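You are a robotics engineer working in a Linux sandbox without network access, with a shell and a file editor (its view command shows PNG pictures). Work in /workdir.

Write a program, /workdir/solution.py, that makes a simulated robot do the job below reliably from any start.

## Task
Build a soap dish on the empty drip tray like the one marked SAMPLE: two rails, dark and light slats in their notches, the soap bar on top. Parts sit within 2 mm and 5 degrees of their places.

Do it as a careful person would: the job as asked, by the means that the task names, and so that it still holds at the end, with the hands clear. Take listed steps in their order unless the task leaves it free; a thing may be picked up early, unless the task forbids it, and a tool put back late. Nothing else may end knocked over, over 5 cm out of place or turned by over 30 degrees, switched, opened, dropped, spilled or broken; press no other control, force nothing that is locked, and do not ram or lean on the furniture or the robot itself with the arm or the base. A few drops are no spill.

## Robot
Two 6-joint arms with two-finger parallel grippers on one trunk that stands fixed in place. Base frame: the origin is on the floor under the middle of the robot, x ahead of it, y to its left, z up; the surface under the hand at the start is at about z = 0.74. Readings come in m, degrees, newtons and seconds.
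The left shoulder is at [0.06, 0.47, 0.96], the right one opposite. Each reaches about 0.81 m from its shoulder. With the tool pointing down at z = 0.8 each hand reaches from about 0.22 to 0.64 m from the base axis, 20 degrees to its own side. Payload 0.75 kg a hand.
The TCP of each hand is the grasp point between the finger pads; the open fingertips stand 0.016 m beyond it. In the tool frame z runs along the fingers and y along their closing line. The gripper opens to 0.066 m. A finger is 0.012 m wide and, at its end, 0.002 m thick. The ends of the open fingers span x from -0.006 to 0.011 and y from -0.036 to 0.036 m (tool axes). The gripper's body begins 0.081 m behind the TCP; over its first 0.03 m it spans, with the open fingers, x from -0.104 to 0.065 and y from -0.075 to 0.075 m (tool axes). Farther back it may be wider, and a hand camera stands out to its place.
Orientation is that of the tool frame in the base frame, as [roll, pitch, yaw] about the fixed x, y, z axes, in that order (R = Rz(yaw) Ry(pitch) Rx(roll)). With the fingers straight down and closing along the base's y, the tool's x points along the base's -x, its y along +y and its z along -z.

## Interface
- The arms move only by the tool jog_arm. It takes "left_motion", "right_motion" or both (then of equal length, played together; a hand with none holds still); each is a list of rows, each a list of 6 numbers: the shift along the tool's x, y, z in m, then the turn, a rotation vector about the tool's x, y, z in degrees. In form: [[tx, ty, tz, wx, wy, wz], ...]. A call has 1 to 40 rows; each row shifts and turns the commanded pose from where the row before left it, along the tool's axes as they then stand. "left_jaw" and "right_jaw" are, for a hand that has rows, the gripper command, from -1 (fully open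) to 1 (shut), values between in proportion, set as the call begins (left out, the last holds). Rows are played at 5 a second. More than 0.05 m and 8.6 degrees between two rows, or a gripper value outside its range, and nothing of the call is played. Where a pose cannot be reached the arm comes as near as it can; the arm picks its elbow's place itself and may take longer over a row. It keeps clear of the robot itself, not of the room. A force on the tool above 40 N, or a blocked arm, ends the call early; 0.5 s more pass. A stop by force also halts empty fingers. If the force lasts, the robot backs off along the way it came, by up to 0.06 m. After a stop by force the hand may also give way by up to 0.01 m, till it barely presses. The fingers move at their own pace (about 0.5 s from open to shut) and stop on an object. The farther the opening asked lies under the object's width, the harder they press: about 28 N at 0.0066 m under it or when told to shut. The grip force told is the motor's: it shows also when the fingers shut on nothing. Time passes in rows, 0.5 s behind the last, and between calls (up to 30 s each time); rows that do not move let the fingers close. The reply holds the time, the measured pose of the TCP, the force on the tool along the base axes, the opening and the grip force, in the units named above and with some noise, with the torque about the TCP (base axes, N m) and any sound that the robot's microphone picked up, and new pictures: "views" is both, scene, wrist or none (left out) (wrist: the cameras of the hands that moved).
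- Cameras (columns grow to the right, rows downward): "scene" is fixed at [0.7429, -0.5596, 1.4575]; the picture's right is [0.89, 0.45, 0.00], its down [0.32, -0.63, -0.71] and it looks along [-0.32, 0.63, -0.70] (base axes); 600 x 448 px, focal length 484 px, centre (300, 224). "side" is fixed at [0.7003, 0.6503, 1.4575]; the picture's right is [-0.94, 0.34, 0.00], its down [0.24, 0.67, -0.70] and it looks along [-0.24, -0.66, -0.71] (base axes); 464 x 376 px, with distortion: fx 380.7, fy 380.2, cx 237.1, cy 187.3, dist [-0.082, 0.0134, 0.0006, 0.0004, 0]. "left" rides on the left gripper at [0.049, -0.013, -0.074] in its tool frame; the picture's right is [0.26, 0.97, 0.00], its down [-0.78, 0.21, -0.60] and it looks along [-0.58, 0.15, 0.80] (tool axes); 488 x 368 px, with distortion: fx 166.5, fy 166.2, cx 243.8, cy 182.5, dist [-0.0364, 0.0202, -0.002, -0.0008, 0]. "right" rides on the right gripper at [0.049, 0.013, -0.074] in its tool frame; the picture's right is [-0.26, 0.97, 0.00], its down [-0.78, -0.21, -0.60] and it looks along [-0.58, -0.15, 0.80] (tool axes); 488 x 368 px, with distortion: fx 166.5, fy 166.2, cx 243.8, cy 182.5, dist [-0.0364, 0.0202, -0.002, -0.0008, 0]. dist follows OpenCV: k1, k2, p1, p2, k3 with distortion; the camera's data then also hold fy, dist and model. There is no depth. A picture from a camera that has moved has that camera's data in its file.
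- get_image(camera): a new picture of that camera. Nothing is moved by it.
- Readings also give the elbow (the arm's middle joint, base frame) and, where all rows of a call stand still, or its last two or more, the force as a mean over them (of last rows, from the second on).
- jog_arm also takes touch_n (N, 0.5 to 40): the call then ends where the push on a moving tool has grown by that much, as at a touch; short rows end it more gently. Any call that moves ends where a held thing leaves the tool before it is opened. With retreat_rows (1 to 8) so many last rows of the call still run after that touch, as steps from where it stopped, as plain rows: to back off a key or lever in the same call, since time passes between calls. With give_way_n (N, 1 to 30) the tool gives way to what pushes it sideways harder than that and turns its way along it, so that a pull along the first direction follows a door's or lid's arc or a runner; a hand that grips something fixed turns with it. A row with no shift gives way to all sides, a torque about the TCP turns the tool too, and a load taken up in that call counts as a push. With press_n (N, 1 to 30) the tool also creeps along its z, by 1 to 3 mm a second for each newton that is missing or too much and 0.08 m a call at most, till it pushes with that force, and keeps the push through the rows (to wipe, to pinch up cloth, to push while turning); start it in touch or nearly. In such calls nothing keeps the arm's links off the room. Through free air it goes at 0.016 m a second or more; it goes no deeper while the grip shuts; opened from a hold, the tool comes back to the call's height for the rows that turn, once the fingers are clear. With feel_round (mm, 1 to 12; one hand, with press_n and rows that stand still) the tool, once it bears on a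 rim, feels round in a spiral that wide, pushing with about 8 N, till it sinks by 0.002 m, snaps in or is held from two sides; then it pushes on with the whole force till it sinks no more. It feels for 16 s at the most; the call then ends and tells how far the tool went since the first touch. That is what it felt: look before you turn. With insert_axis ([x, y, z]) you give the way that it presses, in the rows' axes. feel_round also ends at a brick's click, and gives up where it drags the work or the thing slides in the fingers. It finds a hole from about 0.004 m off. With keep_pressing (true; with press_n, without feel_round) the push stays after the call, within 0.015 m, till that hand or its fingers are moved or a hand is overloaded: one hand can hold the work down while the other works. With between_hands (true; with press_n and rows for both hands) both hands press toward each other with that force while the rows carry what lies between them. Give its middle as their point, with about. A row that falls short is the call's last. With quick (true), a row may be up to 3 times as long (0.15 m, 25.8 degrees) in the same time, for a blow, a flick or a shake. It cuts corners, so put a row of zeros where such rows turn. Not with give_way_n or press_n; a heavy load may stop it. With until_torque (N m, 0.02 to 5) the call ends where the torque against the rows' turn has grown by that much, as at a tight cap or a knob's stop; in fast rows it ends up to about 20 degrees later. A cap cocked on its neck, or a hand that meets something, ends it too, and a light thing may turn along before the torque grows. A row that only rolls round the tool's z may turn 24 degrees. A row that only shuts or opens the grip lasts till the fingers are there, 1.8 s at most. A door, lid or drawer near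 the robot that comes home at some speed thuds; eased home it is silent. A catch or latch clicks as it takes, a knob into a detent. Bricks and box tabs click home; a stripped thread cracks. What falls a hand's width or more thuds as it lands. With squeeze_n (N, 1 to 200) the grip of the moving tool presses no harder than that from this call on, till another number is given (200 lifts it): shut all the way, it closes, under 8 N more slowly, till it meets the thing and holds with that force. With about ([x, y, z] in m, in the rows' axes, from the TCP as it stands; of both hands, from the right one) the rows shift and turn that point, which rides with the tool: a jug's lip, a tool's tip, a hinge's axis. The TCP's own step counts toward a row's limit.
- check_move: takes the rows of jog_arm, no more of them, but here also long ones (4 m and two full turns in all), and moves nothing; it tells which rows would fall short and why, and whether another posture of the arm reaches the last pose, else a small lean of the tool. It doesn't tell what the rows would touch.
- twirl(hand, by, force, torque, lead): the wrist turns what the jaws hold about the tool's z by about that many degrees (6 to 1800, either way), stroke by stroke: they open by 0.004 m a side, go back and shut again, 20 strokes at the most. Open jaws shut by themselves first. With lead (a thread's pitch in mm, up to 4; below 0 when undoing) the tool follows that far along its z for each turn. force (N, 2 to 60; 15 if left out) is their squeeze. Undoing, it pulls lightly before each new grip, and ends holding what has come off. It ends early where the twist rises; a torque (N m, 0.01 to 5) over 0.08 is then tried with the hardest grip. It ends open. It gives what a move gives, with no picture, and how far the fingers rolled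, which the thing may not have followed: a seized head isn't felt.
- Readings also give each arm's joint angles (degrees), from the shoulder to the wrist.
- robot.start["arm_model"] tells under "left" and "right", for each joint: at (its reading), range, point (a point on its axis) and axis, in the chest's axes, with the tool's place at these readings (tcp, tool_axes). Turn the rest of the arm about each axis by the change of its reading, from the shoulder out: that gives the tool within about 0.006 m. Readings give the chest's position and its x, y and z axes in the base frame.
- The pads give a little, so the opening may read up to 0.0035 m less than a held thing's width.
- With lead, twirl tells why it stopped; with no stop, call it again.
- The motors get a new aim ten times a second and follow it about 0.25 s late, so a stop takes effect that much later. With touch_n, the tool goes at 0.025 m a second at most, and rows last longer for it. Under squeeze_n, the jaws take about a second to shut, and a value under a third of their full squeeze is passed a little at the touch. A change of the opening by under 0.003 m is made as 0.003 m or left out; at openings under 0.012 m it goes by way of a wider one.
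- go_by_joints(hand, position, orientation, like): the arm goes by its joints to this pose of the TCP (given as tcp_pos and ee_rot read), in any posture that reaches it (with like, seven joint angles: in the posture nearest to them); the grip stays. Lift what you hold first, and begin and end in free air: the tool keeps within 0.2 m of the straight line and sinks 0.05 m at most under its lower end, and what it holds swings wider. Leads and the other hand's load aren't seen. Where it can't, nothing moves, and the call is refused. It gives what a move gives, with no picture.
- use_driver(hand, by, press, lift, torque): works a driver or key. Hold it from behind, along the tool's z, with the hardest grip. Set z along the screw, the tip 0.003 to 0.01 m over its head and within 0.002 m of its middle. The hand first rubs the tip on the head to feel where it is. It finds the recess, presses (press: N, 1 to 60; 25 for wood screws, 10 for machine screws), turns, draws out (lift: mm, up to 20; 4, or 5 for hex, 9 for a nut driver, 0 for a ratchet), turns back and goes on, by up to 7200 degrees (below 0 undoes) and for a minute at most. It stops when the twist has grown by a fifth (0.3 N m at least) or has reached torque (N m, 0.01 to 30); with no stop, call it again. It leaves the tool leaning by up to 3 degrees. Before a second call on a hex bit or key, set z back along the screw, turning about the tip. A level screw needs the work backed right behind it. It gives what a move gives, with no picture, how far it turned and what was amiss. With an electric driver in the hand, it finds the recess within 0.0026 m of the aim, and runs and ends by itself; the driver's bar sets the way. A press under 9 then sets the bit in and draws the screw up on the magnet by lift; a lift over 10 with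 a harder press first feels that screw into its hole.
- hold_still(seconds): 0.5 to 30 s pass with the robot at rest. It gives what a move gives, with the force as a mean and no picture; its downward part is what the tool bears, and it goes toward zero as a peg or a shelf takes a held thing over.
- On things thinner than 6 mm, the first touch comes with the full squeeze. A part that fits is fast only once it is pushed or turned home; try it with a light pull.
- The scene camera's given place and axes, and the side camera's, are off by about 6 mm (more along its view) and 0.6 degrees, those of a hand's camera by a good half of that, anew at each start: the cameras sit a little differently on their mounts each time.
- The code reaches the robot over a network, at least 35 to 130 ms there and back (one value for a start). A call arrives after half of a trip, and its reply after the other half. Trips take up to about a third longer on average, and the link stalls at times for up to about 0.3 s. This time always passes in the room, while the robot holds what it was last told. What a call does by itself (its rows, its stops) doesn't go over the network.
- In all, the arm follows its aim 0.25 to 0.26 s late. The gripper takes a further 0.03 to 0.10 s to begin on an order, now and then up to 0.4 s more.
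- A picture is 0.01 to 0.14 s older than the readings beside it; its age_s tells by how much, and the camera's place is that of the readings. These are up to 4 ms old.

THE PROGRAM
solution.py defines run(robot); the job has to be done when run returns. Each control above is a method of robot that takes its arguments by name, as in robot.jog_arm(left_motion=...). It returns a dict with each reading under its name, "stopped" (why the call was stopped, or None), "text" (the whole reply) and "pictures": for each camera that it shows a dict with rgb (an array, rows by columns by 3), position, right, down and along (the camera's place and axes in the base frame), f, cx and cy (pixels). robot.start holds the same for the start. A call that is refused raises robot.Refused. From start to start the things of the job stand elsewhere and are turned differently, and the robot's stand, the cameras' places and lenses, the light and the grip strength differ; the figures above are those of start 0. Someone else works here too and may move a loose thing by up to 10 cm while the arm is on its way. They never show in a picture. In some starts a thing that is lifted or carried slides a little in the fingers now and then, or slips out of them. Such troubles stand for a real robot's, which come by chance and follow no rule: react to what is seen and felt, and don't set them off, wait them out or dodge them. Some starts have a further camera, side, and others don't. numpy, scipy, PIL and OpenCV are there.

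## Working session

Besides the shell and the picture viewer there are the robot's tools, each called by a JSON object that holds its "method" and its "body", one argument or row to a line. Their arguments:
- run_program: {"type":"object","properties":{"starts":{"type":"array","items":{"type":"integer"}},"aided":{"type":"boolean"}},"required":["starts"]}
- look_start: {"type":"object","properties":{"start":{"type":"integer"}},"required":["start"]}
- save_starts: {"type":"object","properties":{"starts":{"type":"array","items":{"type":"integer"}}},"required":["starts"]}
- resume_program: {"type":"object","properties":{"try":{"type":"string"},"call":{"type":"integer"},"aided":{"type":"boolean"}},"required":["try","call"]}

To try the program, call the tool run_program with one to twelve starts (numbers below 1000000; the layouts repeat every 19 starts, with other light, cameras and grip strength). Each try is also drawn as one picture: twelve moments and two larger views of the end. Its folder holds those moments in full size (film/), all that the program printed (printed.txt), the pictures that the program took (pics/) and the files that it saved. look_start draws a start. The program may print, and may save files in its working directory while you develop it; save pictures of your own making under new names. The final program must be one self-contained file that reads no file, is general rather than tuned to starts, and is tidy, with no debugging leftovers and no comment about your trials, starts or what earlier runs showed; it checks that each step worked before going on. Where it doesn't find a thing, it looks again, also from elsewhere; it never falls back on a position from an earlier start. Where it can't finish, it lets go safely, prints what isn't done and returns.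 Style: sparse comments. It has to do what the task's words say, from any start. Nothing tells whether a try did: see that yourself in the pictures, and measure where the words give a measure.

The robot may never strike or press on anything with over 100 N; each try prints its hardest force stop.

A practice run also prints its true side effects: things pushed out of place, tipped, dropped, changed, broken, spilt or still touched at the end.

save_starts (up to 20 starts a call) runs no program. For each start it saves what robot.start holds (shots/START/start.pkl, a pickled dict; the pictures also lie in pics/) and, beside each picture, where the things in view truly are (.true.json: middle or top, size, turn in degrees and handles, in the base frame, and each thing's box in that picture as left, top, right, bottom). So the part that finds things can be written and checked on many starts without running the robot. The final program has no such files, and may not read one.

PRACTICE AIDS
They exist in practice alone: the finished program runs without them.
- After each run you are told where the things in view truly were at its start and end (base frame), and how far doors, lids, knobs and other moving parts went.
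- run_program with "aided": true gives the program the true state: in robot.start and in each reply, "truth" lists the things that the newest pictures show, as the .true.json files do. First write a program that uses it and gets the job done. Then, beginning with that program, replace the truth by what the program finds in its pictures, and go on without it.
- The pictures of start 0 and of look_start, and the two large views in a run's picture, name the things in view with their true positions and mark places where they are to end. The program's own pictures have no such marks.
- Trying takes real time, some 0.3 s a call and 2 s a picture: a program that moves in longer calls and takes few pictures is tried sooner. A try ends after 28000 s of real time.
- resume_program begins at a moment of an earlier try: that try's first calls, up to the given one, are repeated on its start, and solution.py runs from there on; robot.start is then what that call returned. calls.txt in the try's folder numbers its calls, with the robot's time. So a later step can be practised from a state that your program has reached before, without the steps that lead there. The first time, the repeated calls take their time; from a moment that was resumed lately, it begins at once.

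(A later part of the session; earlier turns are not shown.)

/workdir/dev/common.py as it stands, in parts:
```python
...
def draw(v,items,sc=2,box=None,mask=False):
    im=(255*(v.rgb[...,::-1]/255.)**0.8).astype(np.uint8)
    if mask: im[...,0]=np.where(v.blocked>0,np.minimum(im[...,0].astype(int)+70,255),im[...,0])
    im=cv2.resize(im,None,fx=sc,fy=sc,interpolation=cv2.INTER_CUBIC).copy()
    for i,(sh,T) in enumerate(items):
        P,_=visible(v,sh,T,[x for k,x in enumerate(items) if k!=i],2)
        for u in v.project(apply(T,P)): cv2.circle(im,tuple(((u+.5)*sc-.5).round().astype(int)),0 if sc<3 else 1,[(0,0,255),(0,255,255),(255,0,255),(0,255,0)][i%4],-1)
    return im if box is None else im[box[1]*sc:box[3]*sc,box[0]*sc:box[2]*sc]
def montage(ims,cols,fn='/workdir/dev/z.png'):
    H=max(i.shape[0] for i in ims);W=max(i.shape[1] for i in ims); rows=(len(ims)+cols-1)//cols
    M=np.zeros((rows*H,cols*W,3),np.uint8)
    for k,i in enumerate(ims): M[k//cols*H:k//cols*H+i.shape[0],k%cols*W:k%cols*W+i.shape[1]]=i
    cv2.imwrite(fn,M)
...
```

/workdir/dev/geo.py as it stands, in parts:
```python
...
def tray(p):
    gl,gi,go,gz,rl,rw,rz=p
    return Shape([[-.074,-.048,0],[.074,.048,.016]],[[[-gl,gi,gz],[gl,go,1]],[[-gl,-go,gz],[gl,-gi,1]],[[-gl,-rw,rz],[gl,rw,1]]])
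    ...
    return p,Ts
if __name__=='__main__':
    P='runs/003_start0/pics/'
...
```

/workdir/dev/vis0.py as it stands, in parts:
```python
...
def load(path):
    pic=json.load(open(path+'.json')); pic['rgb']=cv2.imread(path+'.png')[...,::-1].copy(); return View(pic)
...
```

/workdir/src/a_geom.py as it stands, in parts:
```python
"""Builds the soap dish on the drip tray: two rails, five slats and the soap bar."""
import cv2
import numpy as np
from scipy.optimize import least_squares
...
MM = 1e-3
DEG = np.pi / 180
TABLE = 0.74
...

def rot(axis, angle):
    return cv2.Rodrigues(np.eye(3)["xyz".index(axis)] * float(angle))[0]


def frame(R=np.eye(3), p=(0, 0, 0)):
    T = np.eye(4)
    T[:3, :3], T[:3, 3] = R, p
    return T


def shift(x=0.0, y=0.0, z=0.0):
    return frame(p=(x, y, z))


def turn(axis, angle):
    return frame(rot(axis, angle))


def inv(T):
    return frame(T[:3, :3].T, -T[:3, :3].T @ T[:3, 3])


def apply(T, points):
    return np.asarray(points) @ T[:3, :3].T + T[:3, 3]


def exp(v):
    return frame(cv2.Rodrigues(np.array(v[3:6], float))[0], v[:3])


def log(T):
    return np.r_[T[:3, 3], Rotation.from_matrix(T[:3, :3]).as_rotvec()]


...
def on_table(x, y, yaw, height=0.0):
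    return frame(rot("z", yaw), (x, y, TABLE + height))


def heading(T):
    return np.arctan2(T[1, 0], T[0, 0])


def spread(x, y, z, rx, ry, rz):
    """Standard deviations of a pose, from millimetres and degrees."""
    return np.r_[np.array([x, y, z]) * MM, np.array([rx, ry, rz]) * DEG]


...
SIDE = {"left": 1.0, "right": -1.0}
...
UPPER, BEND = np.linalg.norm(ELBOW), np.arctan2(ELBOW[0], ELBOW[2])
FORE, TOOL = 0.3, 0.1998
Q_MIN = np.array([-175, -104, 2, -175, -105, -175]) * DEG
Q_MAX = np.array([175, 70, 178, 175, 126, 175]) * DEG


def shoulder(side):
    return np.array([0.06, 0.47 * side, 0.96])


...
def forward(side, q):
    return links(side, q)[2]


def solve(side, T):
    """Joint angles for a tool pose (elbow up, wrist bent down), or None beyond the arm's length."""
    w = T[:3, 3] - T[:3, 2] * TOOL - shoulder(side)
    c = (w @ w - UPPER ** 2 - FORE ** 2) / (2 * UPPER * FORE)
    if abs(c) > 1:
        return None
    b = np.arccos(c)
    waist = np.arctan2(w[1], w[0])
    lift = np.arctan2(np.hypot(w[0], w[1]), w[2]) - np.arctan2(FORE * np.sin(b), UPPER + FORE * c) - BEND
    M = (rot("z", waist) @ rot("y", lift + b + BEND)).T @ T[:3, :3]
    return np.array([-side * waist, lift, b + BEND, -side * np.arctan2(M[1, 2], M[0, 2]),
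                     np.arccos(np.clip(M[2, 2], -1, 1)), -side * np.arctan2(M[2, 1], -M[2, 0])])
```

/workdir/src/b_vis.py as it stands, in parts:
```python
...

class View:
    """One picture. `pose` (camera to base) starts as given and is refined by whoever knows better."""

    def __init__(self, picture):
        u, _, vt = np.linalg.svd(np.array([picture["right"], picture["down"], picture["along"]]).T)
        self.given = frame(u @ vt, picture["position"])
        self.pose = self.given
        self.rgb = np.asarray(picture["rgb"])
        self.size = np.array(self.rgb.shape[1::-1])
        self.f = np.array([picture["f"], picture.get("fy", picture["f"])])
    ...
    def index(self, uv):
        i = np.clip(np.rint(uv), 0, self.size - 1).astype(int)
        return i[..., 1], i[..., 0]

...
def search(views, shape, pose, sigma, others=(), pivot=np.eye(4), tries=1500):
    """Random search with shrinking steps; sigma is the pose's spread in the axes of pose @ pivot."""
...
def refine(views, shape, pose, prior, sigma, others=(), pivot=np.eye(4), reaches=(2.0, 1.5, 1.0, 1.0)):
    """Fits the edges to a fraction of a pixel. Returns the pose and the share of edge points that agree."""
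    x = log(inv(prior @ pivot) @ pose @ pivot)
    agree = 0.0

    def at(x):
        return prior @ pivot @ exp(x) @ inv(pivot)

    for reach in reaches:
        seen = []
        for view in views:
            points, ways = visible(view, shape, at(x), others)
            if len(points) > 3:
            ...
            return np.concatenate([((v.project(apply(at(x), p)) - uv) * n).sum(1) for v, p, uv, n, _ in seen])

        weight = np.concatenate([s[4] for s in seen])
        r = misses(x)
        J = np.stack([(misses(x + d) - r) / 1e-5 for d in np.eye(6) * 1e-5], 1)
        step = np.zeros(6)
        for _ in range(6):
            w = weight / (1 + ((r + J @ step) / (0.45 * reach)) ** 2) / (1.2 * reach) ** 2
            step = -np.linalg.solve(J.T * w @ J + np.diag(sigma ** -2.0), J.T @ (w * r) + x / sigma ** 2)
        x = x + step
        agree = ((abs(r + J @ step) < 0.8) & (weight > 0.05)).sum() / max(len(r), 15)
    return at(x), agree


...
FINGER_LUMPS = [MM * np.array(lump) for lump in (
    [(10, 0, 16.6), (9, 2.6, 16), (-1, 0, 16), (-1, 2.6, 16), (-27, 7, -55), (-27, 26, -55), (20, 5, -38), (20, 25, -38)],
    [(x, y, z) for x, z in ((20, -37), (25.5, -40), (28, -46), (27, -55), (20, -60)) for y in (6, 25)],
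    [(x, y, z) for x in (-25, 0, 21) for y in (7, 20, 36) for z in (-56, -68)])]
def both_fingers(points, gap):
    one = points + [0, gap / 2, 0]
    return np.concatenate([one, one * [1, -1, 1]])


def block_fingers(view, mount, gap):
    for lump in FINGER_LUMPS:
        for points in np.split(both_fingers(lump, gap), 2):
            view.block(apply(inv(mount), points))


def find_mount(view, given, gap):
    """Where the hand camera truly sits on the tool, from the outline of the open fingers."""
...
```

```bash
cd /workdir && python - <<'EOF'
import re
a=open('src/a_geom.py').read()
a=a.replace('''    """Joint angles for a tool pose (elbow up, wrist bent down), or None beyond the arm's length."""
''','''    """Joint angles for a tool pose, with the elbow up; beyond the arm's length the elbow comes out straight."""
''').replace('''    c = (w @ w - UPPER ** 2 - FORE ** 2) / (2 * UPPER * FORE)
    if abs(c) > 1:
        return None
''','''    c = np.clip((w @ w - UPPER ** 2 - FORE ** 2) / (2 * UPPER * FORE), -1, 1)
''').replace('''Q_MIN = np.array([-175, -104, 2, -175, -105, -175]) * DEG
Q_MAX = np.array([175, 70, 178, 175, 126, 175]) * DEG
''','''Q_MIN = np.array([-20, -40, 20, -110, 12, -170]) * DEG
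Q_MAX = np.array([110, 68.5, 160, 110, 120, 170]) * DEG
''').replace('''import cv2
''','''from collections import namedtuple

import cv2
''',1).replace('''def rot(axis, angle):
    return cv2.Rodrigues(np.eye(3)["xyz".index(axis)] * float(angle))[0]
''','''def rot(axis, angle):
    c, s = np.cos(angle), np.sin(angle)
    return np.array({"x": [[1, 0, 0], [0, c, -s], [0, s, c]], "y": [[c, 0, s], [0, 1, 0], [-s, 0, c]],
                     "z": [[c, -s, 0], [s, c, 0], [0, 0, 1]]}[axis])
''').replace('''def spread(''','''def wrap(angle, period=2 * np.pi):
    return (angle + period / 2) % period - period / 2


def spread(''')
open('src/a_geom.py','w').write(a)
b=open('src/b_vis.py').read()
b=b.replace('''class View:
''','''Fit = namedtuple("Fit", "pose agree information")


class View:
''',1).replace('''    """Fits the edges to a fraction of a pixel. Returns the pose and the share of edge points that agree."""''','''    """Fits the edges to a fraction of a pixel; `agree` is the share of edge points that were found."""''')
b=b.replace("    agree = 0.0\n","    agree, information = 0.0, np.zeros((6, 6))\n")
b=b.replace('''            step = -np.linalg.solve(J.T * w @ J + np.diag(sigma ** -2.0), J.T @ (w * r) + x / sigma ** 2)
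''','''            information = J.T * w @ J
            step = -np.linalg.solve(information + np.diag(sigma ** -2.0), J.T @ (w * r) + x / sigma ** 2)
''').replace("    return at(x), agree\n",'''    return Fit(at(x), agree, information)


def locate(views, shape, guess, sigma, others=(), pivot=np.eye(4), tries=1500):
    return refine(views, shape, search(views, shape, guess, sigma, others, pivot, tries), guess, sigma, others, pivot)
''').replace("(20, -60)) for y in (6, 25)]","(20, -60)) for y in (6, 28)]")
open('src/b_vis.py','w').write(b)
EOF
cat > src/c_arm.py <<'EOF'


# ---------------------------------------------------------------- hands

class Trouble(Exception):
    """A step did not work out."""


OPEN = 66 * MM
# The readings' errors: six joint offsets, then the shift and turn of the arm's base against the tray.
ERROR_SPREAD = np.r_[np.array([1.0, 0.3, 0.3, 2.5, 1.5, 3.0]) * DEG, np.array([6, 6, 2]) * MM, 0.6 * DEG]
ERROR_DRIFT = np.r_[np.array([0.02, 0.02, 0.02, 0.08, 0.08, 0.08]) * DEG, np.array([0.3, 0.3, 0.15]) * MM, 0.01 * DEG]


def reachable(q):
    return bool((q >= Q_MIN).all() and (q <= Q_MAX).all())


def between(a, b, share):
    """The pose that far along the straight way from a to b."""
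    return a @ exp(log(inv(a) @ b) * share)


class Hand:
    """One arm, moved in true poses: the errors of its readings are learnt from pictures of the tray."""

    def __init__(self, robot, name):
        self.robot, self.name, self.side = robot, name, SIDE[name]
        self.error, self.doubt = np.zeros(10), np.diag(ERROR_SPREAD ** 2)
        self.take(robot.start)
        self.aim = self.read
        self.mount = inv(self.read) @ View(robot.start["pictures"][name]).given
        self.lag = {1: 0.4 * DEG, -1: -2.0 * DEG}
        self.shoulder_way = 1

    def take(self, reply):
        reading = {key[len(self.name) + 1:]: value for key, value in reply.items() if key.startswith(self.name)}
        self.read = frame(Rotation.from_euler("xyz", reading["ee_rot"], degrees=True).as_matrix(), reading["tcp_pos"])
        self.q = solve(self.side, self.read)
        self.gap = reading["finger_gap"]
        self.force = np.array(reading.get("mean force", reading["ft_force"]))

    def base(self, error):
        return shift(*shoulder(self.side)) @ frame(rot("z", error[9]), error[6:9]) @ shift(*-shoulder(self.side))

    def pose_at(self, q, error=None):
        error = self.error if error is None else error
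        return self.base(error) @ forward(self.side, q + error[:6])

    @property
    def pose(self):
        return self.pose_at(self.q)

    def joints(self, pose):
        q = solve(self.side, inv(self.base(self.error)) @ pose) - self.error[:6]
        return np.r_[q[:5], wrap(q[5])]

    def play(self, aims, opening=None, rest=1, step=0.04, **options):
        """Leads the commanded pose through aims, given as the arm reads them."""
        rows = []
        for aim in aims:
            way = log(inv(self.aim) @ aim)
            count = int(max(np.linalg.norm(way[:3]) / step, np.linalg.norm(way[3:]) / (8.4 * DEG))) + 1
            stops = [between(self.aim, aim, k / count) for k in range(count + 1)]
            rows += [(log(inv(a) @ b) / [1, 1, 1, DEG, DEG, DEG]).tolist() for a, b in zip(stops, stops[1:])]
            self.aim = aim
        rows += [[0.0] * 6] * rest
        if opening is not None:
            options[self.name + "_jaw"] = float(np.clip(1 - 2 * opening / OPEN, -1, 1))
        for k in range(0, len(rows), 40):
            reply = self.robot.jog_arm(**{self.name + "_motion": rows[k:k + 40]}, **options)
            self.take(reply)
            if reply["stopped"] or "short by" in reply["text"]:
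                self.aim = self.read
                raise Trouble(f"the {self.name} arm was stopped: {reply['stopped'] or reply['text'][:300]}")

    def follow(self, path, opening=None, rest=1):
        """Moves through joint angles in free air, leading the shoulder by its friction."""
        aims, furthest = [], self.q[1]
        for q in path:
            if (q[1] - furthest) * self.shoulder_way < -0.25 * DEG:
                self.shoulder_way *= -1
            furthest = max(furthest, q[1], key=lambda angle: angle * self.shoulder_way)
            aims.append(forward(self.side, q + np.eye(6)[1] * self.lag[self.shoulder_way]))
        self.play(aims, opening, rest)

    def go(self, pose, opening=None, step=0.025, rest=1):
        """Moves straight to a pose in free air."""
        start, way = self.pose, log(inv(self.pose) @ pose)
        count = int(max(np.linalg.norm(way[:3]) / step, np.linalg.norm(way[3:]) / (6 * DEG))) + 1
        self.follow([self.joints(between(start, pose, k / count)) for k in range(1, count + 1)], opening, rest)

    def nudge(self, change, step=3 * MM, rest=1):
        """Moves the commanded pose by a small change, given in the base frame."""
        self.play([self.aim @ inv(self.pose) @ change @ self.pose], step=step, rest=rest)

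    def settle(self, pose, gain=0.8):
        """Takes out what is left of the way to a nearby pose."""
        self.nudge(between(self.pose, pose, gain) @ inv(self.pose))

    def grip(self, opening, rest=3, **options):
        self.play([], opening, rest, **options)

    def look(self):
        reply = self.robot.get_image(camera=self.name)
        self.take(reply)
        view = View(reply["pictures"][self.name])
        view.pose = self.pose @ self.mount
        block_fingers(view, self.mount, self.gap)
        return view

    def learn(self, view, fit, truth):
        """A Kalman update from a thing that was fitted in the view and whose pose is known."""
        seen = self.mount @ inv(view.pose) @ fit.pose
        noise = np.linalg.inv(fit.information + np.eye(6)) + np.diag(spread(0.1, 0.1, 0.1, 0.05, 0.05, 0.05) ** 2)
        doubt, error = self.doubt + np.diag(ERROR_DRIFT ** 2), self.error

        def miss(error):
            return log(inv(self.pose_at(self.q, error) @ seen) @ truth)

        for _ in range(3):
            J = np.stack([(miss(error + d) - miss(error)) / 1e-6 for d in np.eye(10) * 1e-6], 1)
            gain = doubt @ J.T @ np.linalg.inv(J @ doubt @ J.T + noise)
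            error = self.error - gain @ (miss(error) + J @ (self.error - error))
        self.error, self.doubt = error, (np.eye(10) - gain @ J) @ doubt
        view.pose = self.pose @ self.mount
EOF
cat > src/d_plan.py <<'EOF'


# ---------------------------------------------------------------- room for the hand

def cloud(corners, spacing):
    """Points on the lines between all the corners of a convex lump (mm)."""
    corners = np.array(corners, float)
    points = np.concatenate([np.linspace(a, b, int(np.linalg.norm(b - a) / spacing) + 2)
                             for k, a in enumerate(corners) for b in corners[:k]])
    return points[np.unique(np.round(points / spacing), axis=0, return_index=True)[1]] * MM


def brick(xs, ys, zs):
    return [(x, y, z) for x in xs for y in ys for z in zs]


FINGER = np.concatenate([MM * np.array(brick((-1, 10), (0, 2.6), (16.5,))), cloud(FINGER_LUMPS[0] / MM, 7),
                         cloud(brick((-25, 27), (7, 36), (-68, -45)), 18)])
PALM = np.concatenate([cloud(brick((-25, 25), (-75, 75), (-111, -81)), 20), cloud(brick((35, 65), (-25, 25), (-95, -65)), 20),
                       cloud(brick((-30, 30), (-35, 35), (-215, -111)), 30),
                       cloud([(x, y, z) for y in (-22, 22) for x, z in ((-103, -95), (-63, -113), (-112, -117))], 12)])
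TIP = np.array([4.5, 0, 16.5]) * MM
Box = namedtuple("Box", "half pose")
STAND = [Box(np.array([0.3, 0.7, 0.03]), shift(-0.11, 0, 0.81)), Box(np.array([0.1, 0.06, 0.5]), shift(-0.02, 0, 1.2)),
         *(Box(np.array([0.1, 0.1, 0.1]), shift(0.06, y, 0.92)) for y in (-0.47, 0.47))]


def hand_points(opening):
    return np.concatenate([both_fingers(FINGER, opening), PALM])


def clearance(points, poses, boxes):
    """The least distance between the boxes and points that ride along the poses."""
    points = np.concatenate([apply(pose, points) for pose in poses])
    least = 1.0
    for half, pose in boxes:
        out = np.maximum(abs(apply(inv(pose), points)) - half, 0)
        least = min(least, np.sqrt((out * out).sum(1).min()))
    return least


def raised(pose, height):
    return shift(z=height) @ pose


def facing(way, lean):
    """The tool's axes, leaning toward a heading with the hand camera ahead."""
    return turn("z", way) @ turn("y", -lean) @ turn("x", np.pi)


def grasp(shape, along, depth, lean):
    """The tool in a part's frame, the fingertips that far along it and that far under its top."""
    return shift(along, 0, shape.half[2] - depth) @ facing(0, lean) @ shift(*-TIP)


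def swing(side, start, goal, laps):
    """Poses that take the wrist round the shoulder and turn the tool about the vertical."""
    ends, leans = [], []
    for pose in (start, goal):
        w = pose[:3, 3] - pose[:3, 2] * TOOL - shoulder(side)
        yaw = np.arctan2(pose[1, 1], pose[0, 1])
        ends.append(np.array([np.hypot(w[0], w[1]), np.arctan2(w[1], w[0]), w[2], yaw]))
        leans.append(turn("z", -yaw) @ frame(pose[:3, :3]))
    change = ends[1] - ends[0]
    change[3] = wrap(change[3]) + 2 * np.pi * laps
    bend = np.linalg.norm(log(inv(leans[0]) @ leans[1])[3:])
    count = int(max((abs(change) / [0.035, 4 * DEG, 0.035, 7.5 * DEG]).max(), bend / (6 * DEG))) + 2
    poses = []
    for share in np.arange(1, count + 1) / count:
        radius, azimuth, z, yaw = ends[0] + change * share
        wrist = shoulder(side) + [radius * np.cos(azimuth), radius * np.sin(azimuth), z]
        poses.append(shift(*wrist) @ turn("z", yaw) @ between(*leans, share) @ shift(z=TOOL))
    return poses


def column(pose, height):
    count = int(abs(height) / 0.025) + 1
    return [raised(pose, height * k / count) for k in range(count + 1)]


def route(hand, goal, points, boxes):
    """Joint angles along the lowest clear way to the goal: up, round and down."""
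    start = hand.pose
    for level in TABLE + np.array([0.05, 0.075, 0.1, 0.13, 0.17, 0.22]):
        up, down = (column(pose, max(level - pose[2, 3], 0)) for pose in (start, goal))
        for laps in (0, 1, -1):
            across = swing(hand.side, up[-1], down[-1], laps)
            path = np.array([hand.joints(pose) for pose in up[1:] + across + down[-2::-1]])
            low, high = np.minimum(Q_MIN, hand.q) - DEG, np.maximum(Q_MAX, hand.q) + DEG
            if (path >= low).all() and (path <= high).all() and abs(np.diff(path, axis=0)).max() < 30 * DEG:
                if clearance(points, across, boxes) > 14 * MM:
                    return path
    up, down = (column(pose, max(TABLE + 0.24 - pose[2, 3], 0)) for pose in (start, goal))
    up, down = ([q for q in map(hand.joints, poses) if q[2] > Q_MIN[2] - DEG] for poses in (up, down))
    count = int(abs(down[-1] - up[-1]).max() / (4 * DEG)) + 2
    across = np.linspace(up[-1], down[-1], count)
    if clearance(points, [hand.pose_at(q) for q in across], boxes) < 14 * MM:
        raise Trouble(f"the {hand.name} arm has no clear way")
    return np.array(up[1:] + list(across[1:]) + down[-2::-1])
EOF
python - <<'EOF'
exec(open('/workdir/dev/common.py').read())
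print(len(FINGER),len(PALM))
EOF
```

```text
137 165
```

```bash
cd /workdir && cat > src/f_job.py <<'EOF'


# ---------------------------------------------------------------- the job

FLOOR = 16 * MM - GROOVE_DEPTH
ALONG = {RAIL: -54 * MM, SLAT: -33 * MM, SOAP: -26 * MM}
DEPTH = {RAIL: 6.5 * MM, SLAT: 7 * MM, SOAP: 11 * MM}


class Part:
    def __init__(self, kind, shape, pose):
        self.kind, self.shape, self.pose = kind, shape, pose
        self.seat = None

    @property
    def box(self):
        return Box(self.shape.half, self.pose)


class Job:
    def __init__(self, robot):
        self.robot = robot
        self.hands = [Hand(robot, name) for name in SIDE]
        self.dish = None
        self.parts, self.clutter = [], []
        self.calibrated = set()

    @property
    def tray(self):
        return self.dish @ shift(z=TRAY.half[2]) @ turn("z", -90 * DEG)

    def boxes(self, without=None):
        table = Box(np.array([1.0, 1.0, 0.1]), shift(z=TABLE - 0.1))
        tray = [Box(TRAY.half, self.tray), Box(SURROUND.half, self.tray @ SURROUND_AT)]
        return [table, *STAND, *tray, *self.clutter, *(p.box for p in self.parts if p is not without)]

    def near(self, pose, without=None):
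        """The shapes that may hide something at this pose."""
        things = [(p.shape, p.pose) for p in self.parts if p is not without]
        return [t for t in things if np.linalg.norm(t[1][:3, 3] - pose[:3, 3]) < 0.14]

    def travel(self, hand, goal, opening=None, load=None):
        points = hand_points(hand.gap if opening is None else opening)
        if load:
            points = np.concatenate([points, apply(inv(hand.pose) @ load.pose, cloud(load.shape.corners / MM, 12))])
            held = inv(hand.pose) @ load.pose
        hand.follow(route(hand, goal, points, self.boxes(load)), opening, rest=2)
        if load:
            load.pose = hand.pose @ held

    def park(self, hand):
        self.travel(hand, shift(0.29, 0.4 * hand.side, 0.98) @ facing(np.pi, 0))

    def see_tray(self, hand, view, first=False):
        others = [(SURROUND, self.tray @ SURROUND_AT), *self.near(self.tray)]
        pivot = inv(self.tray) @ view.pose
        fit = refine([view], TRAY, self.tray, self.tray, spread(5, 5, 5, 2, 2, 2), others, pivot)
        if first or fit.agree < 0.7:
            sigma = spread(6, 6, 5, 3.5, 3.5, 3.5) if first else spread(2, 2, 2, 1, 1, 1)
            fit = max(fit, locate([view], TRAY, self.tray, sigma, others, pivot, 4000 if first else 1200), key=lambda f: f.agree)
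        if fit.agree > 0.5:
            hand.learn(view, fit, self.tray)
        trace("tray", hand, view, fit)
        return fit.agree > 0.5

    def calibrate(self, hand):
        centre = self.dish[:3, 3]
        outward = np.arctan2(*(centre - shoulder(hand.side))[1::-1])
        for k, bearing in enumerate((-40, -85, 45)):
            way = outward + bearing * DEG * hand.side
            poses = [shift(*centre) @ shift(-d * np.cos(outward) - 0.09 * np.cos(way), -d * np.sin(outward) - 0.09 * np.sin(way), 0.09)
                     @ facing(way, 42 * DEG) for d in np.arange(0, 0.2, 0.01)]
            self.travel(hand, next(p for p in poses if hand.joints(p)[1] < 62 * DEG and reachable(hand.joints(p))), OPEN * 0.6)
            view = hand.look()
            if k == 0:
                hand.mount, agree = find_mount(view, hand.mount, hand.gap)
                trace("mount", hand, agree)
                view = hand.look()
            self.see_tray(hand, view, first=k == 0)
        self.calibrated.add(hand)

    def see_part(self, hand, part, sigma, tries=1200):
        view = hand.look()
        fit = locate([view], part.shape, part.pose, sigma, self.near(part.pose, part), tries=tries)
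        trace("part", hand, view, fit, part)
        part.pose = fit.pose
        return fit

    def pick(self, hand, part, lean):
        hold = grasp(part.shape, ALONG[part.shape], DEPTH[part.shape], lean)
        opening = min(2 * part.shape.half[1] + 16 * MM, OPEN)
        self.travel(hand, raised(part.pose @ hold, 40 * MM), opening)
        self.see_part(hand, part, spread(6, 6, 1.5, 0.5, 0.5, 3))
        hand.go(raised(part.pose @ hold, 14 * MM), step=0.01)
        self.see_part(hand, part, spread(2, 2, 1.5, 0.5, 0.5, 1), 500)
        goal = on_table(*part.pose[:2, 3], heading(part.pose), part.pose[2, 3] - TABLE) @ hold
        for height in (9, 3, 0):
            hand.settle(raised(goal, height * MM), 1.0)
            trace("down", hand, goal)
        hand.grip(0)
        trace("shut", hand, goal)
        held = inv(hand.pose) @ part.pose
        hand.go(raised(hand.pose, 35 * MM), step=0.012)
        part.pose = hand.pose @ held
        self.see_held(hand, part)

    def see_held(self, hand, part, tray=False):
        held = inv(hand.pose) @ part.pose
        view = hand.look()
        part.pose = hand.pose @ held
        if tray:
            self.see_tray(hand, view)
            part.pose = hand.pose @ held
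        pivot = shift(*apply(inv(held), TIP))
        fit = locate([view], part.shape, part.pose, spread(1.5, 1, 1.5, 3, 3, 1.5), self.near(part.pose, part), pivot, 500)
        trace("held", hand, view, fit, part)
        part.pose = fit.pose
        return fit
EOF
cat > dev/tr.py <<'EOF'


import pickle, time
np.set_printoptions(precision=1, suppress=True, linewidth=170)
U = np.array([1e3] * 3 + [1 / DEG] * 3)
COUNT = [0]
def snap(tag, view, items):
    COUNT[0] += 1
    d = dict(tag=tag, rgb=view.rgb, f=view.f, c=view.c, k=view.k, pose=view.pose, given=view.given, blocked=np.packbits(view.blocked),
             items=[({RAIL: 'RAIL', SLAT: 'SLAT', SOAP: 'SOAP', TRAY: 'TRAY'}[s], T) for s, T in items])
    pickle.dump(d, open('v%03d.pkl' % COUNT[0], 'wb'))
    return 'v%03d' % COUNT[0]
def trace(tag, hand=None, *a):
    if tag == 'tray':
        view, fit = a
        print(' tray', hand.name, 'agree %.2f' % fit.agree, 'err', hand.error[:6] / DEG, hand.error[6:9] / MM, round(hand.error[9] / DEG, 2), snap(tag, view, [(TRAY, JOB[0].tray)]))
    elif tag in ('part', 'held'):
        view, fit, part = a
        print(' ' + tag, part.kind, 'agree %.2f' % fit.agree, 'change', log(inv(part.pose) @ fit.pose) * U, 'z %.1f' % ((fit.pose[2, 3] - TABLE) / MM), 'tip in part', apply(inv(fit.pose) @ hand.pose, TIP) / MM,
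              snap(tag, view, [(part.shape, fit.pose)]))
    elif tag in ('down', 'shut'):
        print(' ' + tag, 'miss', (hand.pose[:3, 3] - a[0][:3, 3]) / MM, 'F', hand.force, 'gap %.1f' % (hand.gap / MM))
    else:
        print(tag, getattr(hand, 'name', hand), *a)
JOB = []
def from_truth(job, truth):
    JOB.append(job)
    for t in truth:
        n = t['name']; T = frame(rot('z', t['yaw'] * DEG), t['centre'])
        if n == 'drip tray': job.dish = on_table(*t['centre'][:2], (t['yaw'] + 90) * DEG)
        elif 'rail' in n: job.parts.append(Part('rail', RAIL, T))
        elif 'slat' in n: job.parts.append(Part(n.split()[0], SLAT, T))
        elif 'soap bar' in n: job.parts.append(Part('soap', SOAP, T))
        else: job.clutter.append(Box(np.array(t['size']) / 2, T))
EOF
cat > dev/x1.py <<'EOF'


def run(robot):
    job = Job(robot); from_truth(job, robot.start['truth'])
    left, right = job.hands
    job.park(right)
    job.calibrate(left)
    part = min((p for p in job.parts if p.kind == 'rail'), key=lambda p: p.pose[0, 3])
    job.pick(left, part, 38 * DEG)
    seat = job.dish @ shift(RAIL_OFFSET, 0, FLOOR + 10 * MM) @ turn('z', -90 * DEG)
    goal = raised(seat, 30 * MM) @ turn('x', 10 * DEG)
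    job.travel(left, goal @ inv(part.pose) @ left.pose, load=part)
    job.see_held(left, part, True)
    print('rel', log(inv(goal) @ part.pose) * U)
    pickle.dump(dict(dish=job.dish, parts=[(p.kind, p.pose) for p in job.parts], clutter=[tuple(c) for c in job.clutter], hands=[{k: v for k, v in h.__dict__.items() if k != 'robot'} for h in job.hands]), open('state.pkl', 'wb'))
EOF
cat > dev/build.sh <<'EOF'
#!/bin/bash
cd /workdir; cat src/[a-z]_*.py "$@" > solution.py; python -c "import ast;ast.parse(open('solution.py').read())"
EOF
chmod +x dev/build.sh; dev/build.sh dev/tr.py dev/x1.py
cat > dev/vw.py <<'EOF'
# usage: vw.py run_dir n n n ... [-s scale] [-c cols] [-b x0,y0,x1,y1] [-r raw]
exec(open('/workdir/dev/common.py').read())
import argparse
def loadview(fn):
    d=pickle.load(open(fn,'rb'))
    v=View(dict(right=[1,0,0],down=[0,1,0],along=[0,0,1],position=[0,0,0],rgb=d['rgb'],f=d['f'][0],fy=d['f'][1],cx=d['c'][0],cy=d['c'][1],dist=d['k']))
    v.pose=d['pose']; v.given=d['given']; v.blocked=np.unpackbits(d['blocked'])[:v.blocked.size].reshape(v.blocked.shape).copy()
    return v,[(globals()[s],T) for s,T in d['items']],d
if __name__=='__main__' and 'vw.py' in sys.argv[0]:
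    ap=argparse.ArgumentParser(); ap.add_argument('run'); ap.add_argument('n',nargs='+',type=int); ap.add_argument('-s',type=int,default=1); ap.add_argument('-c',type=int,default=3); ap.add_argument('-b'); ap.add_argument('-r',action='store_true')
    a=ap.parse_args(); ims=[]
    for n in a.n:
        v,items,d=loadview(f'{a.run}/v{n:03d}.pkl'); im=draw(v,[] if a.r else items,a.s,a.b and list(map(int,a.b.split(',')))).copy()
        cv2.putText(im,f'{n} {d["tag"]}',(4,14),0,.5,(255,255,255)); ims.append(im)
    montage(ims,min(a.c,len(ims)))
EOF
```

```text
(no output)
```

{"method": "run_program", "body": {
  "starts": [0],
  "aided": true
}}

```text
start 0: the program crashed; ended at 8 s after 3 calls; force stops 0; side effects: none; picture: runs/009_start0/film.png
truly, at the start (base frame, m): notched rail middle [0.331, 0.098, 0.75], turned -72.0 degrees; notched rail middle [0.608, -0.191, 0.75], turned -53.0 degrees; dark slat middle [0.439, -0.175, 0.749], turned -52.0 degrees; light slat middle [0.7, 0.274, 0.749], turned -101.0 degrees; dark slat middle [0.425, 0.038, 0.749], turned -49.0 degrees; light slat middle [0.687, 0.174, 0.749], turned 15.0 degrees; dark slat middle [0.526, 0.232, 0.749], turned -30.0 degrees; spearmint soap bar middle [0.388, 0.244, 0.752], turned 6.0 degrees; rosemary scent bottle middle [0.448, -0.305, 0.788], turned -87.0 degrees; spearmint scent bottle middle [0.538, -0.285, 0.788], turned -86.0 degrees; drip tray middle [0.588, 0.03, 0.748], turned -90.0 degrees; eucalyptus scent bottle middle [0.633, -0.315, 0.788], turned -96.0 degrees
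truly, at the end (base frame, m): notched rail middle [0.331, 0.098, 0.75], turned -72.0 degrees; notched rail middle [0.608, -0.191, 0.75], turned -53.0 degrees; dark slat middle [0.439, -0.175, 0.749], turned -52.0 degrees; light slat middle [0.7, 0.274, 0.749], turned -101.0 degrees; dark slat middle [0.425, 0.038, 0.749], turned -49.0 degrees; light slat middle [0.687, 0.174, 0.749], turned 15.0 degrees; dark slat middle [0.526, 0.232, 0.749], turned -30.0 degrees; spearmint soap bar middle [0.388, 0.244, 0.752], turned 6.0 degrees; drip tray middle [0.588, 0.03, 0.748], turned -90.0 degrees; rosemary scent bottle middle [0.448, -0.305, 0.788], turned -87.0 degrees; sample soap dish middle [0.791, -0.044, 0.786], turned -121.0 degrees; spearmint scent bottle middle [0.538, -0.285, 0.788], turned -86.0 degrees; eucalyptus scent bottle middle [0.633, -0.315, 0.788], turned -96.0 degrees
Traceback (most recent call last):
  File "solution.py", line 770, in run
    job.calibrate(left)
    ~~~~~~~~~~~~~^^^^^^
  File "solution.py", line 685, in calibrate
    view = hand.look()
  File "solution.py", line 492, in look
    self.take(reply)
    ~~~~~~~~~^^^^^^^
  File "solution.py", line 424, in take
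    self.read = frame(Rotation.from_euler("xyz", reading["ee_rot"], degrees=True).as_matrix(), reading["tcp_pos"])
                                                 ~~~~~~~^^^^^^^^^^
KeyError: 'ee_rot'
```

```bash
cd /workdir && python - <<'EOF'
c=open('src/c_arm.py').read()
c=c.replace('''        reply = self.robot.get_image(camera=self.name)
        self.take(reply)
        view = View(reply["pictures"][self.name])
''','''        view = View(self.play([], views="wrist")["pictures"][self.name])
''').replace('''reply['text'][:300]}")
''','''reply['text'][:300]}")
        return reply
''')
open('src/c_arm.py','w').write(c)
EOF
dev/build.sh dev/tr.py dev/x1.py
```

```text
(no output)
```

{"method": "run_program", "body": {
  "starts": [0],
  "aided": true
}}

```text
start 0: the program ran to its end; ended at 50 s after 21 calls; force stops 0; side effects: sd rail0 is still touched; picture: runs/010_start0/film.png
truly, at the start (base frame, m): notched rail middle [0.331, 0.098, 0.75], turned -72.0 degrees; notched rail middle [0.608, -0.191, 0.75], turned -53.0 degrees; dark slat middle [0.439, -0.175, 0.749], turned -52.0 degrees; light slat middle [0.7, 0.274, 0.749], turned -101.0 degrees; dark slat middle [0.425, 0.038, 0.749], turned -49.0 degrees; light slat middle [0.687, 0.174, 0.749], turned 15.0 degrees; dark slat middle [0.526, 0.232, 0.749], turned -30.0 degrees; spearmint soap bar middle [0.388, 0.244, 0.752], turned 6.0 degrees; rosemary scent bottle middle [0.448, -0.305, 0.788], turned -87.0 degrees; spearmint scent bottle middle [0.538, -0.285, 0.788], turned -86.0 degrees; drip tray middle [0.588, 0.03, 0.748], turned -90.0 degrees; eucalyptus scent bottle middle [0.633, -0.315, 0.788], turned -96.0 degrees
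truly, at the end (base frame, m): notched rail middle [0.614, 0.031, 0.784], turned -91.0 degrees; notched rail middle [0.608, -0.191, 0.75], turned -53.0 degrees; dark slat middle [0.439, -0.175, 0.749], turned -52.0 degrees; light slat middle [0.7, 0.274, 0.749], turned -101.0 degrees; dark slat middle [0.425, 0.038, 0.749], turned -49.0 degrees; light slat middle [0.687, 0.174, 0.749], turned 15.0 degrees; dark slat middle [0.526, 0.232, 0.749], turned -30.0 degrees; spearmint soap bar middle [0.388, 0.244, 0.752], turned 6.0 degrees; drip tray middle [0.588, 0.03, 0.748], turned -90.0 degrees; sample soap dish middle [0.791, -0.044, 0.786], turned -121.0 degrees; rosemary scent bottle middle [0.448, -0.305, 0.788], turned -87.0 degrees; spearmint scent bottle middle [0.538, -0.285, 0.788], turned -86.0 degrees; eucalyptus scent bottle middle [0.633, -0.315, 0.788], turned -96.0 degrees
mount left 1.0
 tray left agree 0.82 err [-0.4 -0.1 -0.1  2.6 -1.   1.8] [-3.6  1.6  0.4] 0.16 v001
 tray left agree 0.87 err [-0.8 -0.4  0.1  1.8 -0.4  1.8] [-2.3 -2.5  2. ] 0.27 v002
 tray left agree 0.86 err [-1.2 -0.6  0.1  2.7  0.9  1.8] [-3.  -6.2 -2.8] 0.44 v003
 part rail agree 0.86 change [ 6.4 -5.4 -0.9 -0.  -0.  -0.7] z 9.1 tip in part [-57.1   6.7  47.2] v004
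 part rail agree 0.94 change [ 0.3 -0.4  0.  -0.1 -0.1 -0.2] z 9.2 tip in part [-55.2   0.2  17.9] v005
 down miss [-0.3  0.3  9.9] F [-3.2  4.1  4.9] gap 25.8
 down miss [ 0.2 -0.4  3.1] F [-3.4  3.8  4. ] gap 25.8
 down miss [ 1.9 -0.6  0.6] F [-1.2  2.7  2.8] gap 25.8
 shut miss [ 1.9 -0.9  0.6] F [-1.8  1.7  2.8] gap 9.1
 held rail agree 0.89 change [ 0.1  1.4  0.1 -0.  -0.6  0.3] z 52.7 tip in part [-52.6   0.5   4.8] v006
 tray left agree 0.77 err [-1.  -0.3 -0.1  3.2  1.1  2.1] [ 1.6 -2.   0.2] 0.36 v007
 held rail agree 0.96 change [ 0.3 -0.  -0.2  0.2 -0.3 -0.3] z 43.4 tip in part [-52.8   0.3   5.2] v008
rel [ 1.7 -1.  -3.5 -0.8 -0.8 -0.2]
```

```bash
cd /workdir && python dev/vw.py runs/010_start0 1 2 3 4 5 6 7 8 -c 3
```

```text
(no output)
```

View /workdir/dev/z.png

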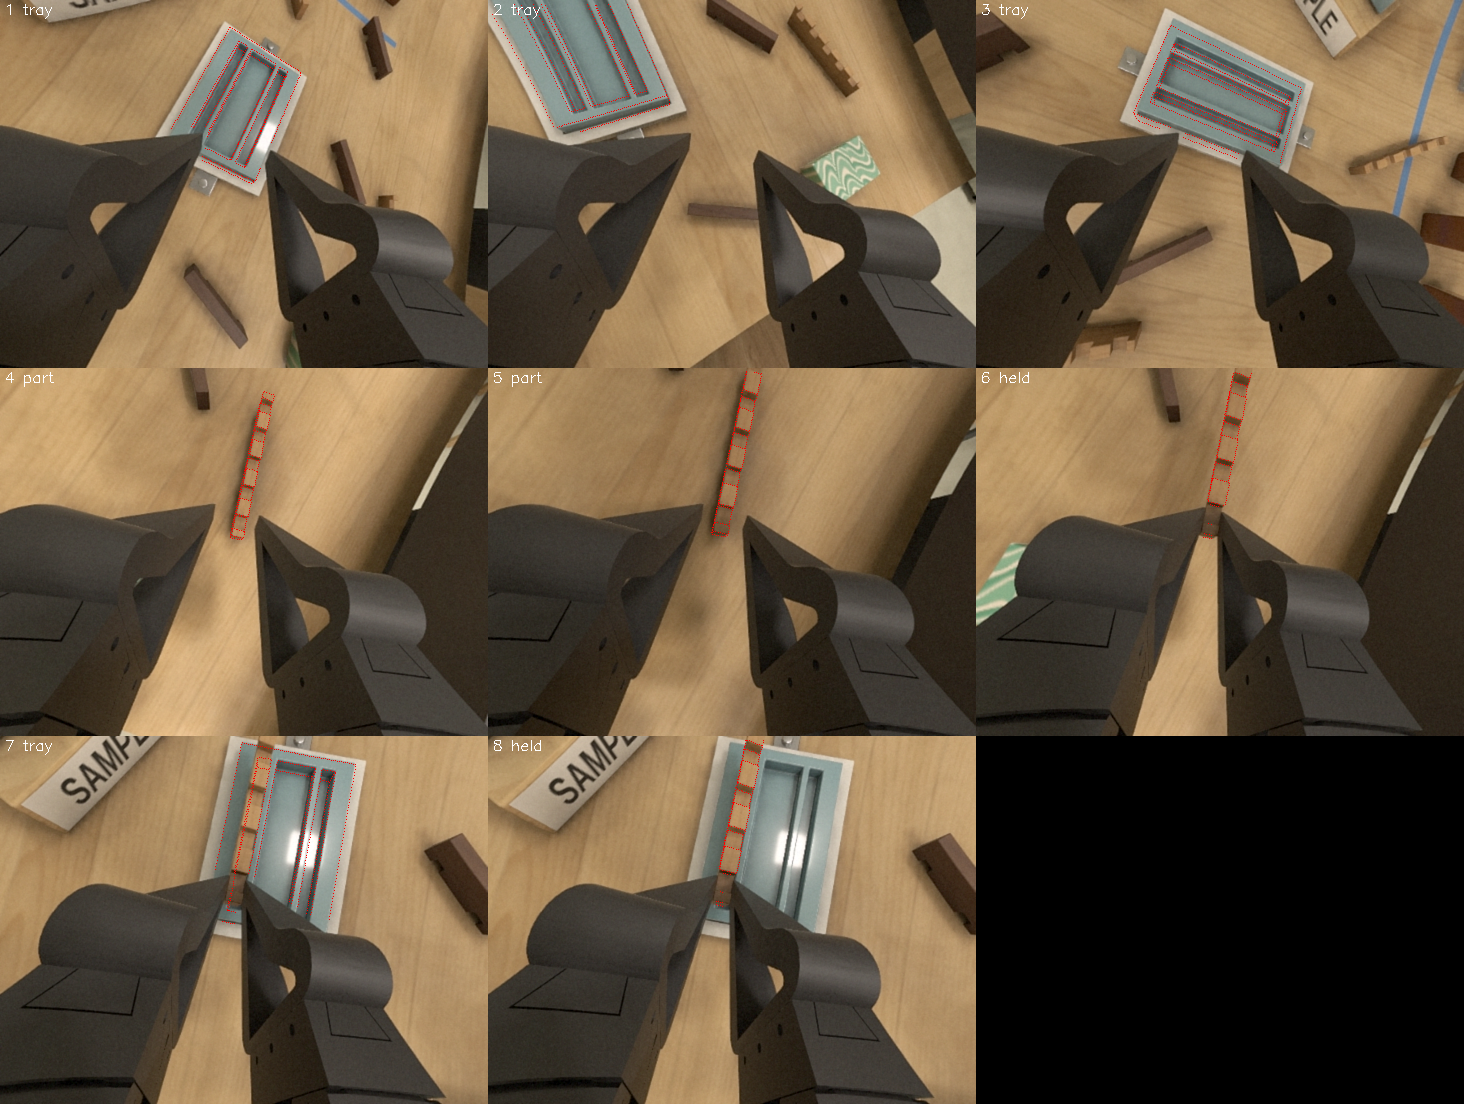

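```bash
cd /workdir && cat >> dev/tr.py <<'EOF'
def save_state(job, fn='state.pkl'):
    pickle.dump(dict(dish=job.dish, parts=[(p.kind, p.pose, p.seat) for p in job.parts], clutter=[tuple(c) for c in job.clutter], hands=[{k: v for k, v in h.__dict__.items() if k != 'robot'} for h in job.hands]), open(fn, 'wb'))
def load_state(robot, fn):
    d = pickle.load(open(fn, 'rb')); job = Job.__new__(Job); JOB.append(job); job.robot = robot
    job.dish = d['dish']; job.clutter = [Box(*c) for c in d['clutter']]; job.parts = []
    for p in d['parts']:
        job.parts.append(Part(p[0], {'rail': RAIL, 'soap': SOAP}.get(p[0], SLAT), p[1])); job.parts[-1].seat = p[2] if len(p) > 2 else None
    job.hands = []
    for h in d['hands']:
        H = Hand.__new__(Hand); H.__dict__.update(h); H.robot = robot; job.hands.append(H)
    job.calibrated = set(job.hands)
    return job
EOF
cat > dev/x2.py <<'EOF'


def run(robot):
    job = load_state(robot, '/workdir/runs/010_start0/state.pkl'); hand = job.hands[0]
    part = max(job.parts, key=lambda p: p.pose[2, 3])
    seat = job.dish @ shift(RAIL_OFFSET, 0, FLOOR + 10 * MM) @ turn('z', -90 * DEG)
    far, near = np.array([64, -5, -10]) * MM, np.array([-64, -5, -10]) * MM
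    held = [inv(hand.pose) @ part.pose]
    def show(tag, look=True):
        part.pose = hand.pose @ held[0]
        if look: job.see_held(hand, part, True); held[0] = inv(hand.pose) @ part.pose
        rel = inv(seat) @ part.pose
        print(tag, 'far', (apply(rel, far) - far) / MM, 'near', (apply(rel, near) - near) / MM, 'rot', log(rel)[3:] / DEG, 'F', hand.force, 'gap', hand.gap / MM)
    def at(x, y, z, roll=10, pitch=7):
        return seat @ shift(*(far + np.array([x, y, z]) * MM)) @ turn('y', pitch * DEG) @ turn('x', roll * DEG) @ shift(*-far)
    def slide(x, y, z, **k): hand.nudge(seat @ shift(x * MM, y * MM, z * MM) @ inv(seat), **k)
    hand.go(at(-5, 2, 20) @ inv(held[0]), step=0.008); show('hover')
    hand.settle(at(-5, 2, 15) @ inv(held[0]), 1); show('15', False)
    hand.settle(at(-5, 2, 11) @ inv(held[0]), 1); show('11')
    hand.settle(at(-5, 2, 5.5) @ inv(held[0]), 1); show('touch')
    slide(0, -5, -2.5, step=1.5 * MM); show('wall')
    slide(0, 0, -4, step=1.5 * MM); show('down')
    slide(6.5, 2.5, 0, step=1.5 * MM); show('fwd')
    for k in range(5):
        slide(0, 0, -3.5, step=1.5 * MM); show('zip')
    hand.grip(18 * MM); show('open')
    hand.go(raised(hand.pose, 30 * MM), step=0.01)
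    part.pose = seat; v = hand.look(); job.see_tray(hand, v); job.see_part(hand, part, spread(2, 2, 3, 4, 3, 2)); print(log(inv(seat) @ part.pose) * U)
    part.seat = seat; save_state(job)
EOF
dev/build.sh dev/tr.py dev/x2.py; tail -3 runs/010_start0/calls.txt
```

```text
19 45.8 s jog_arm
20 49.3 s jog_arm
21 50.1 s jog_arm
```

{"method": "resume_program", "body": {
  "try": "010_start0",
  "call": 21,
  "aided": true
}}

```text
start 0: the program ran to its end; ended at 86 s after 28 calls; force stops 0; side effects: none; picture: runs/011_start0/film.png
truly, at the start (base frame, m): notched rail middle [0.331, 0.098, 0.75], turned -72.0 degrees; notched rail middle [0.608, -0.191, 0.75], turned -53.0 degrees; dark slat middle [0.439, -0.175, 0.749], turned -52.0 degrees; light slat middle [0.7, 0.274, 0.749], turned -101.0 degrees; dark slat middle [0.425, 0.038, 0.749], turned -49.0 degrees; light slat middle [0.687, 0.174, 0.749], turned 15.0 degrees; dark slat middle [0.526, 0.232, 0.749], turned -30.0 degrees; spearmint soap bar middle [0.388, 0.244, 0.752], turned 6.0 degrees; rosemary scent bottle middle [0.448, -0.305, 0.788], turned -87.0 degrees; spearmint scent bottle middle [0.538, -0.285, 0.788], turned -86.0 degrees; drip tray middle [0.588, 0.03, 0.748], turned -90.0 degrees; eucalyptus scent bottle middle [0.633, -0.315, 0.788], turned -96.0 degrees
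truly, at the end (base frame, m): notched rail middle [0.616, 0.029, 0.758], turned -90.0 degrees; notched rail middle [0.608, -0.191, 0.75], turned -53.0 degrees; dark slat middle [0.439, -0.175, 0.749], turned -52.0 degrees; light slat middle [0.7, 0.274, 0.749], turned -101.0 degrees; dark slat middle [0.425, 0.038, 0.749], turned -49.0 degrees; light slat middle [0.687, 0.174, 0.749], turned 15.0 degrees; dark slat middle [0.526, 0.232, 0.749], turned -30.0 degrees; spearmint soap bar middle [0.388, 0.244, 0.752], turned 6.0 degrees; drip tray middle [0.588, 0.03, 0.748], turned -90.0 degrees; sample soap dish middle [0.791, -0.044, 0.786], turned -121.0 degrees; rosemary scent bottle middle [0.448, -0.305, 0.788], turned -87.0 degrees; spearmint scent bottle middle [0.538, -0.285, 0.788], turned -86.0 degrees; eucalyptus scent bottle middle [0.633, -0.315, 0.788], turned -96.0 degrees
2 0.2] F [16.7 -8.2  1. ] gap 9.1
 tray left agree 0.82 err [-1.1 -0.3 -0.2  3.7  1.4  1.9] [ 2.4 -0.1  0.5] 0.37 v009
 held rail agree 0.99 change [-0.1 -0.1  0.  -0.1  0.1 -0. ] z 24.9 tip in part [-52.7  -0.1   4.6] v010
down far [-5.2  1.8  3.9] near [-5.   0.6 10.5] rot [9.9 3.  0.3] F [14.4 -7.1  3. ] gap 9.1
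 tray left agree 0.86 err [-1.1 -0.3 -0.2  3.8  1.6  1.9] [ 4.  -0.1  0.5] 0.38 v011
 held rail agree 0.98 change [ 0.2 -0.3 -0.2  0.7 -0.2 -0.4] z 28.3 tip in part [-52.9  -0.1   4.9] v012
fwd far [0.7 2.6 7.1] near [ 0.8  3.4 13.9] rot [10.8  3.  -0.7] F [-16.7  10.    2.9] gap 9.1
 tray left agree 0.87 err [-1.1 -0.3 -0.2  3.9  1.6  2. ] [3.9 0.6 0.4] 0.39 v013
 held rail agree 0.89 change [ 0.1 -0.4  0.3 -1.  -0.4 -0.3] z 27.6 tip in part [-53.   -0.1   5. ] v014
zip far [-0.2  2.   7. ] near [-0.1  3.2 12.7] rot [ 9.7  2.5 -0.8] F [-15.4  10.1   4. ] gap 9.1
 tray left agree 0.88 err [-1.1 -0.3 -0.2  4.   1.5  2.1] [3.3 0.6 0.4] 0.39 v015
 held rail agree 0.96 change [ 0.1  0.2  0.8  0.7 -0.9  0.4] z 23.0 tip in part [-53.    0.1   5. ] v016
zip far [0.3 2.3 3.5] near [0.3 2.6 7.2] rot [10.   1.6 -0.3] F [-14.6   8.8   4. ] gap 9.1
 tray left agree 0.92 err [-1.1 -0.2 -0.2  4.   1.5  2.1] [2.3 0.6 0.4] 0.38 v017
 held rail agree 1.00 change [-0.   0.1  1.4 -0.6 -1.1  0.1] z 20.9 tip in part [-52.9   0.    4.6] v018
zip far [0.7 1.7 2.7] near [0.7 2.1 3.8] rot [ 9.3  0.5 -0.2] F [-20.1  12.4   5.3] gap 9.1
 tray left agree 0.91 err [-1.1 -0.2 -0.2  4.   1.5  2.2] [2.  0.6 0.5] 0.38 v019
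 held rail agree 1.00 change [ 0.1  0.1  0.7  0.6 -0.7  0. ] z 19.7 tip in part [-53.   -0.    4.6] v020
zip far [1.3 1.7 2.2] near [1.3 2.2 1.8] rot [ 9.8 -0.2 -0.2] F [-0.9  2.7  5.8] gap 9.1
 tray left agree 0.88 err [-1.1 -0.2 -0.2  3.9  1.4  2.3] [1.7 0.5 0.5] 0.38 v021
 held rail agree 0.99 change [ 0.1  0.1  0.4 -0.3 -0.6  0.2] z 19.0 tip in part [-53.    0.    4.7] v022
zip far [1.3 1.8 2.2] near [1.3 2.1 0.4] rot [ 9.4 -0.8 -0.1] F [-24.4  16.   10.6] gap 9.1
 tray left agree 0.85 err [-1.1 -0.2 -0.1  3.9  1.6  2.3] [3.2 0.3 0.4] 0.39 v023
 held rail agree 0.71 change [-0.9 -0.2 -0.1 -0.8  0.2 -0.1] z 18.2 tip in part [-52.1   0.1   4.7] v024
open far [0.8 3.7 1. ] near [0.8 4.2 0. ] rot [ 8.9 -0.5 -0.2] F [-12.5   8.7   6.1] gap 18.2
 tray left agree 0.75 err [-1.2 -0.2 -0.1  3.8  1.6  2.3] [3.1 0.8 0.2] 0.39 v025
 part rail agree 0.91 change [-0.5  0.5  0.9 -2.9 -0.  -0.2] z 17.9 tip in part [-52.4  -1.8  32. ] v026
[-0.5  0.5  0.9 -2.9 -0.  -0.2]
```

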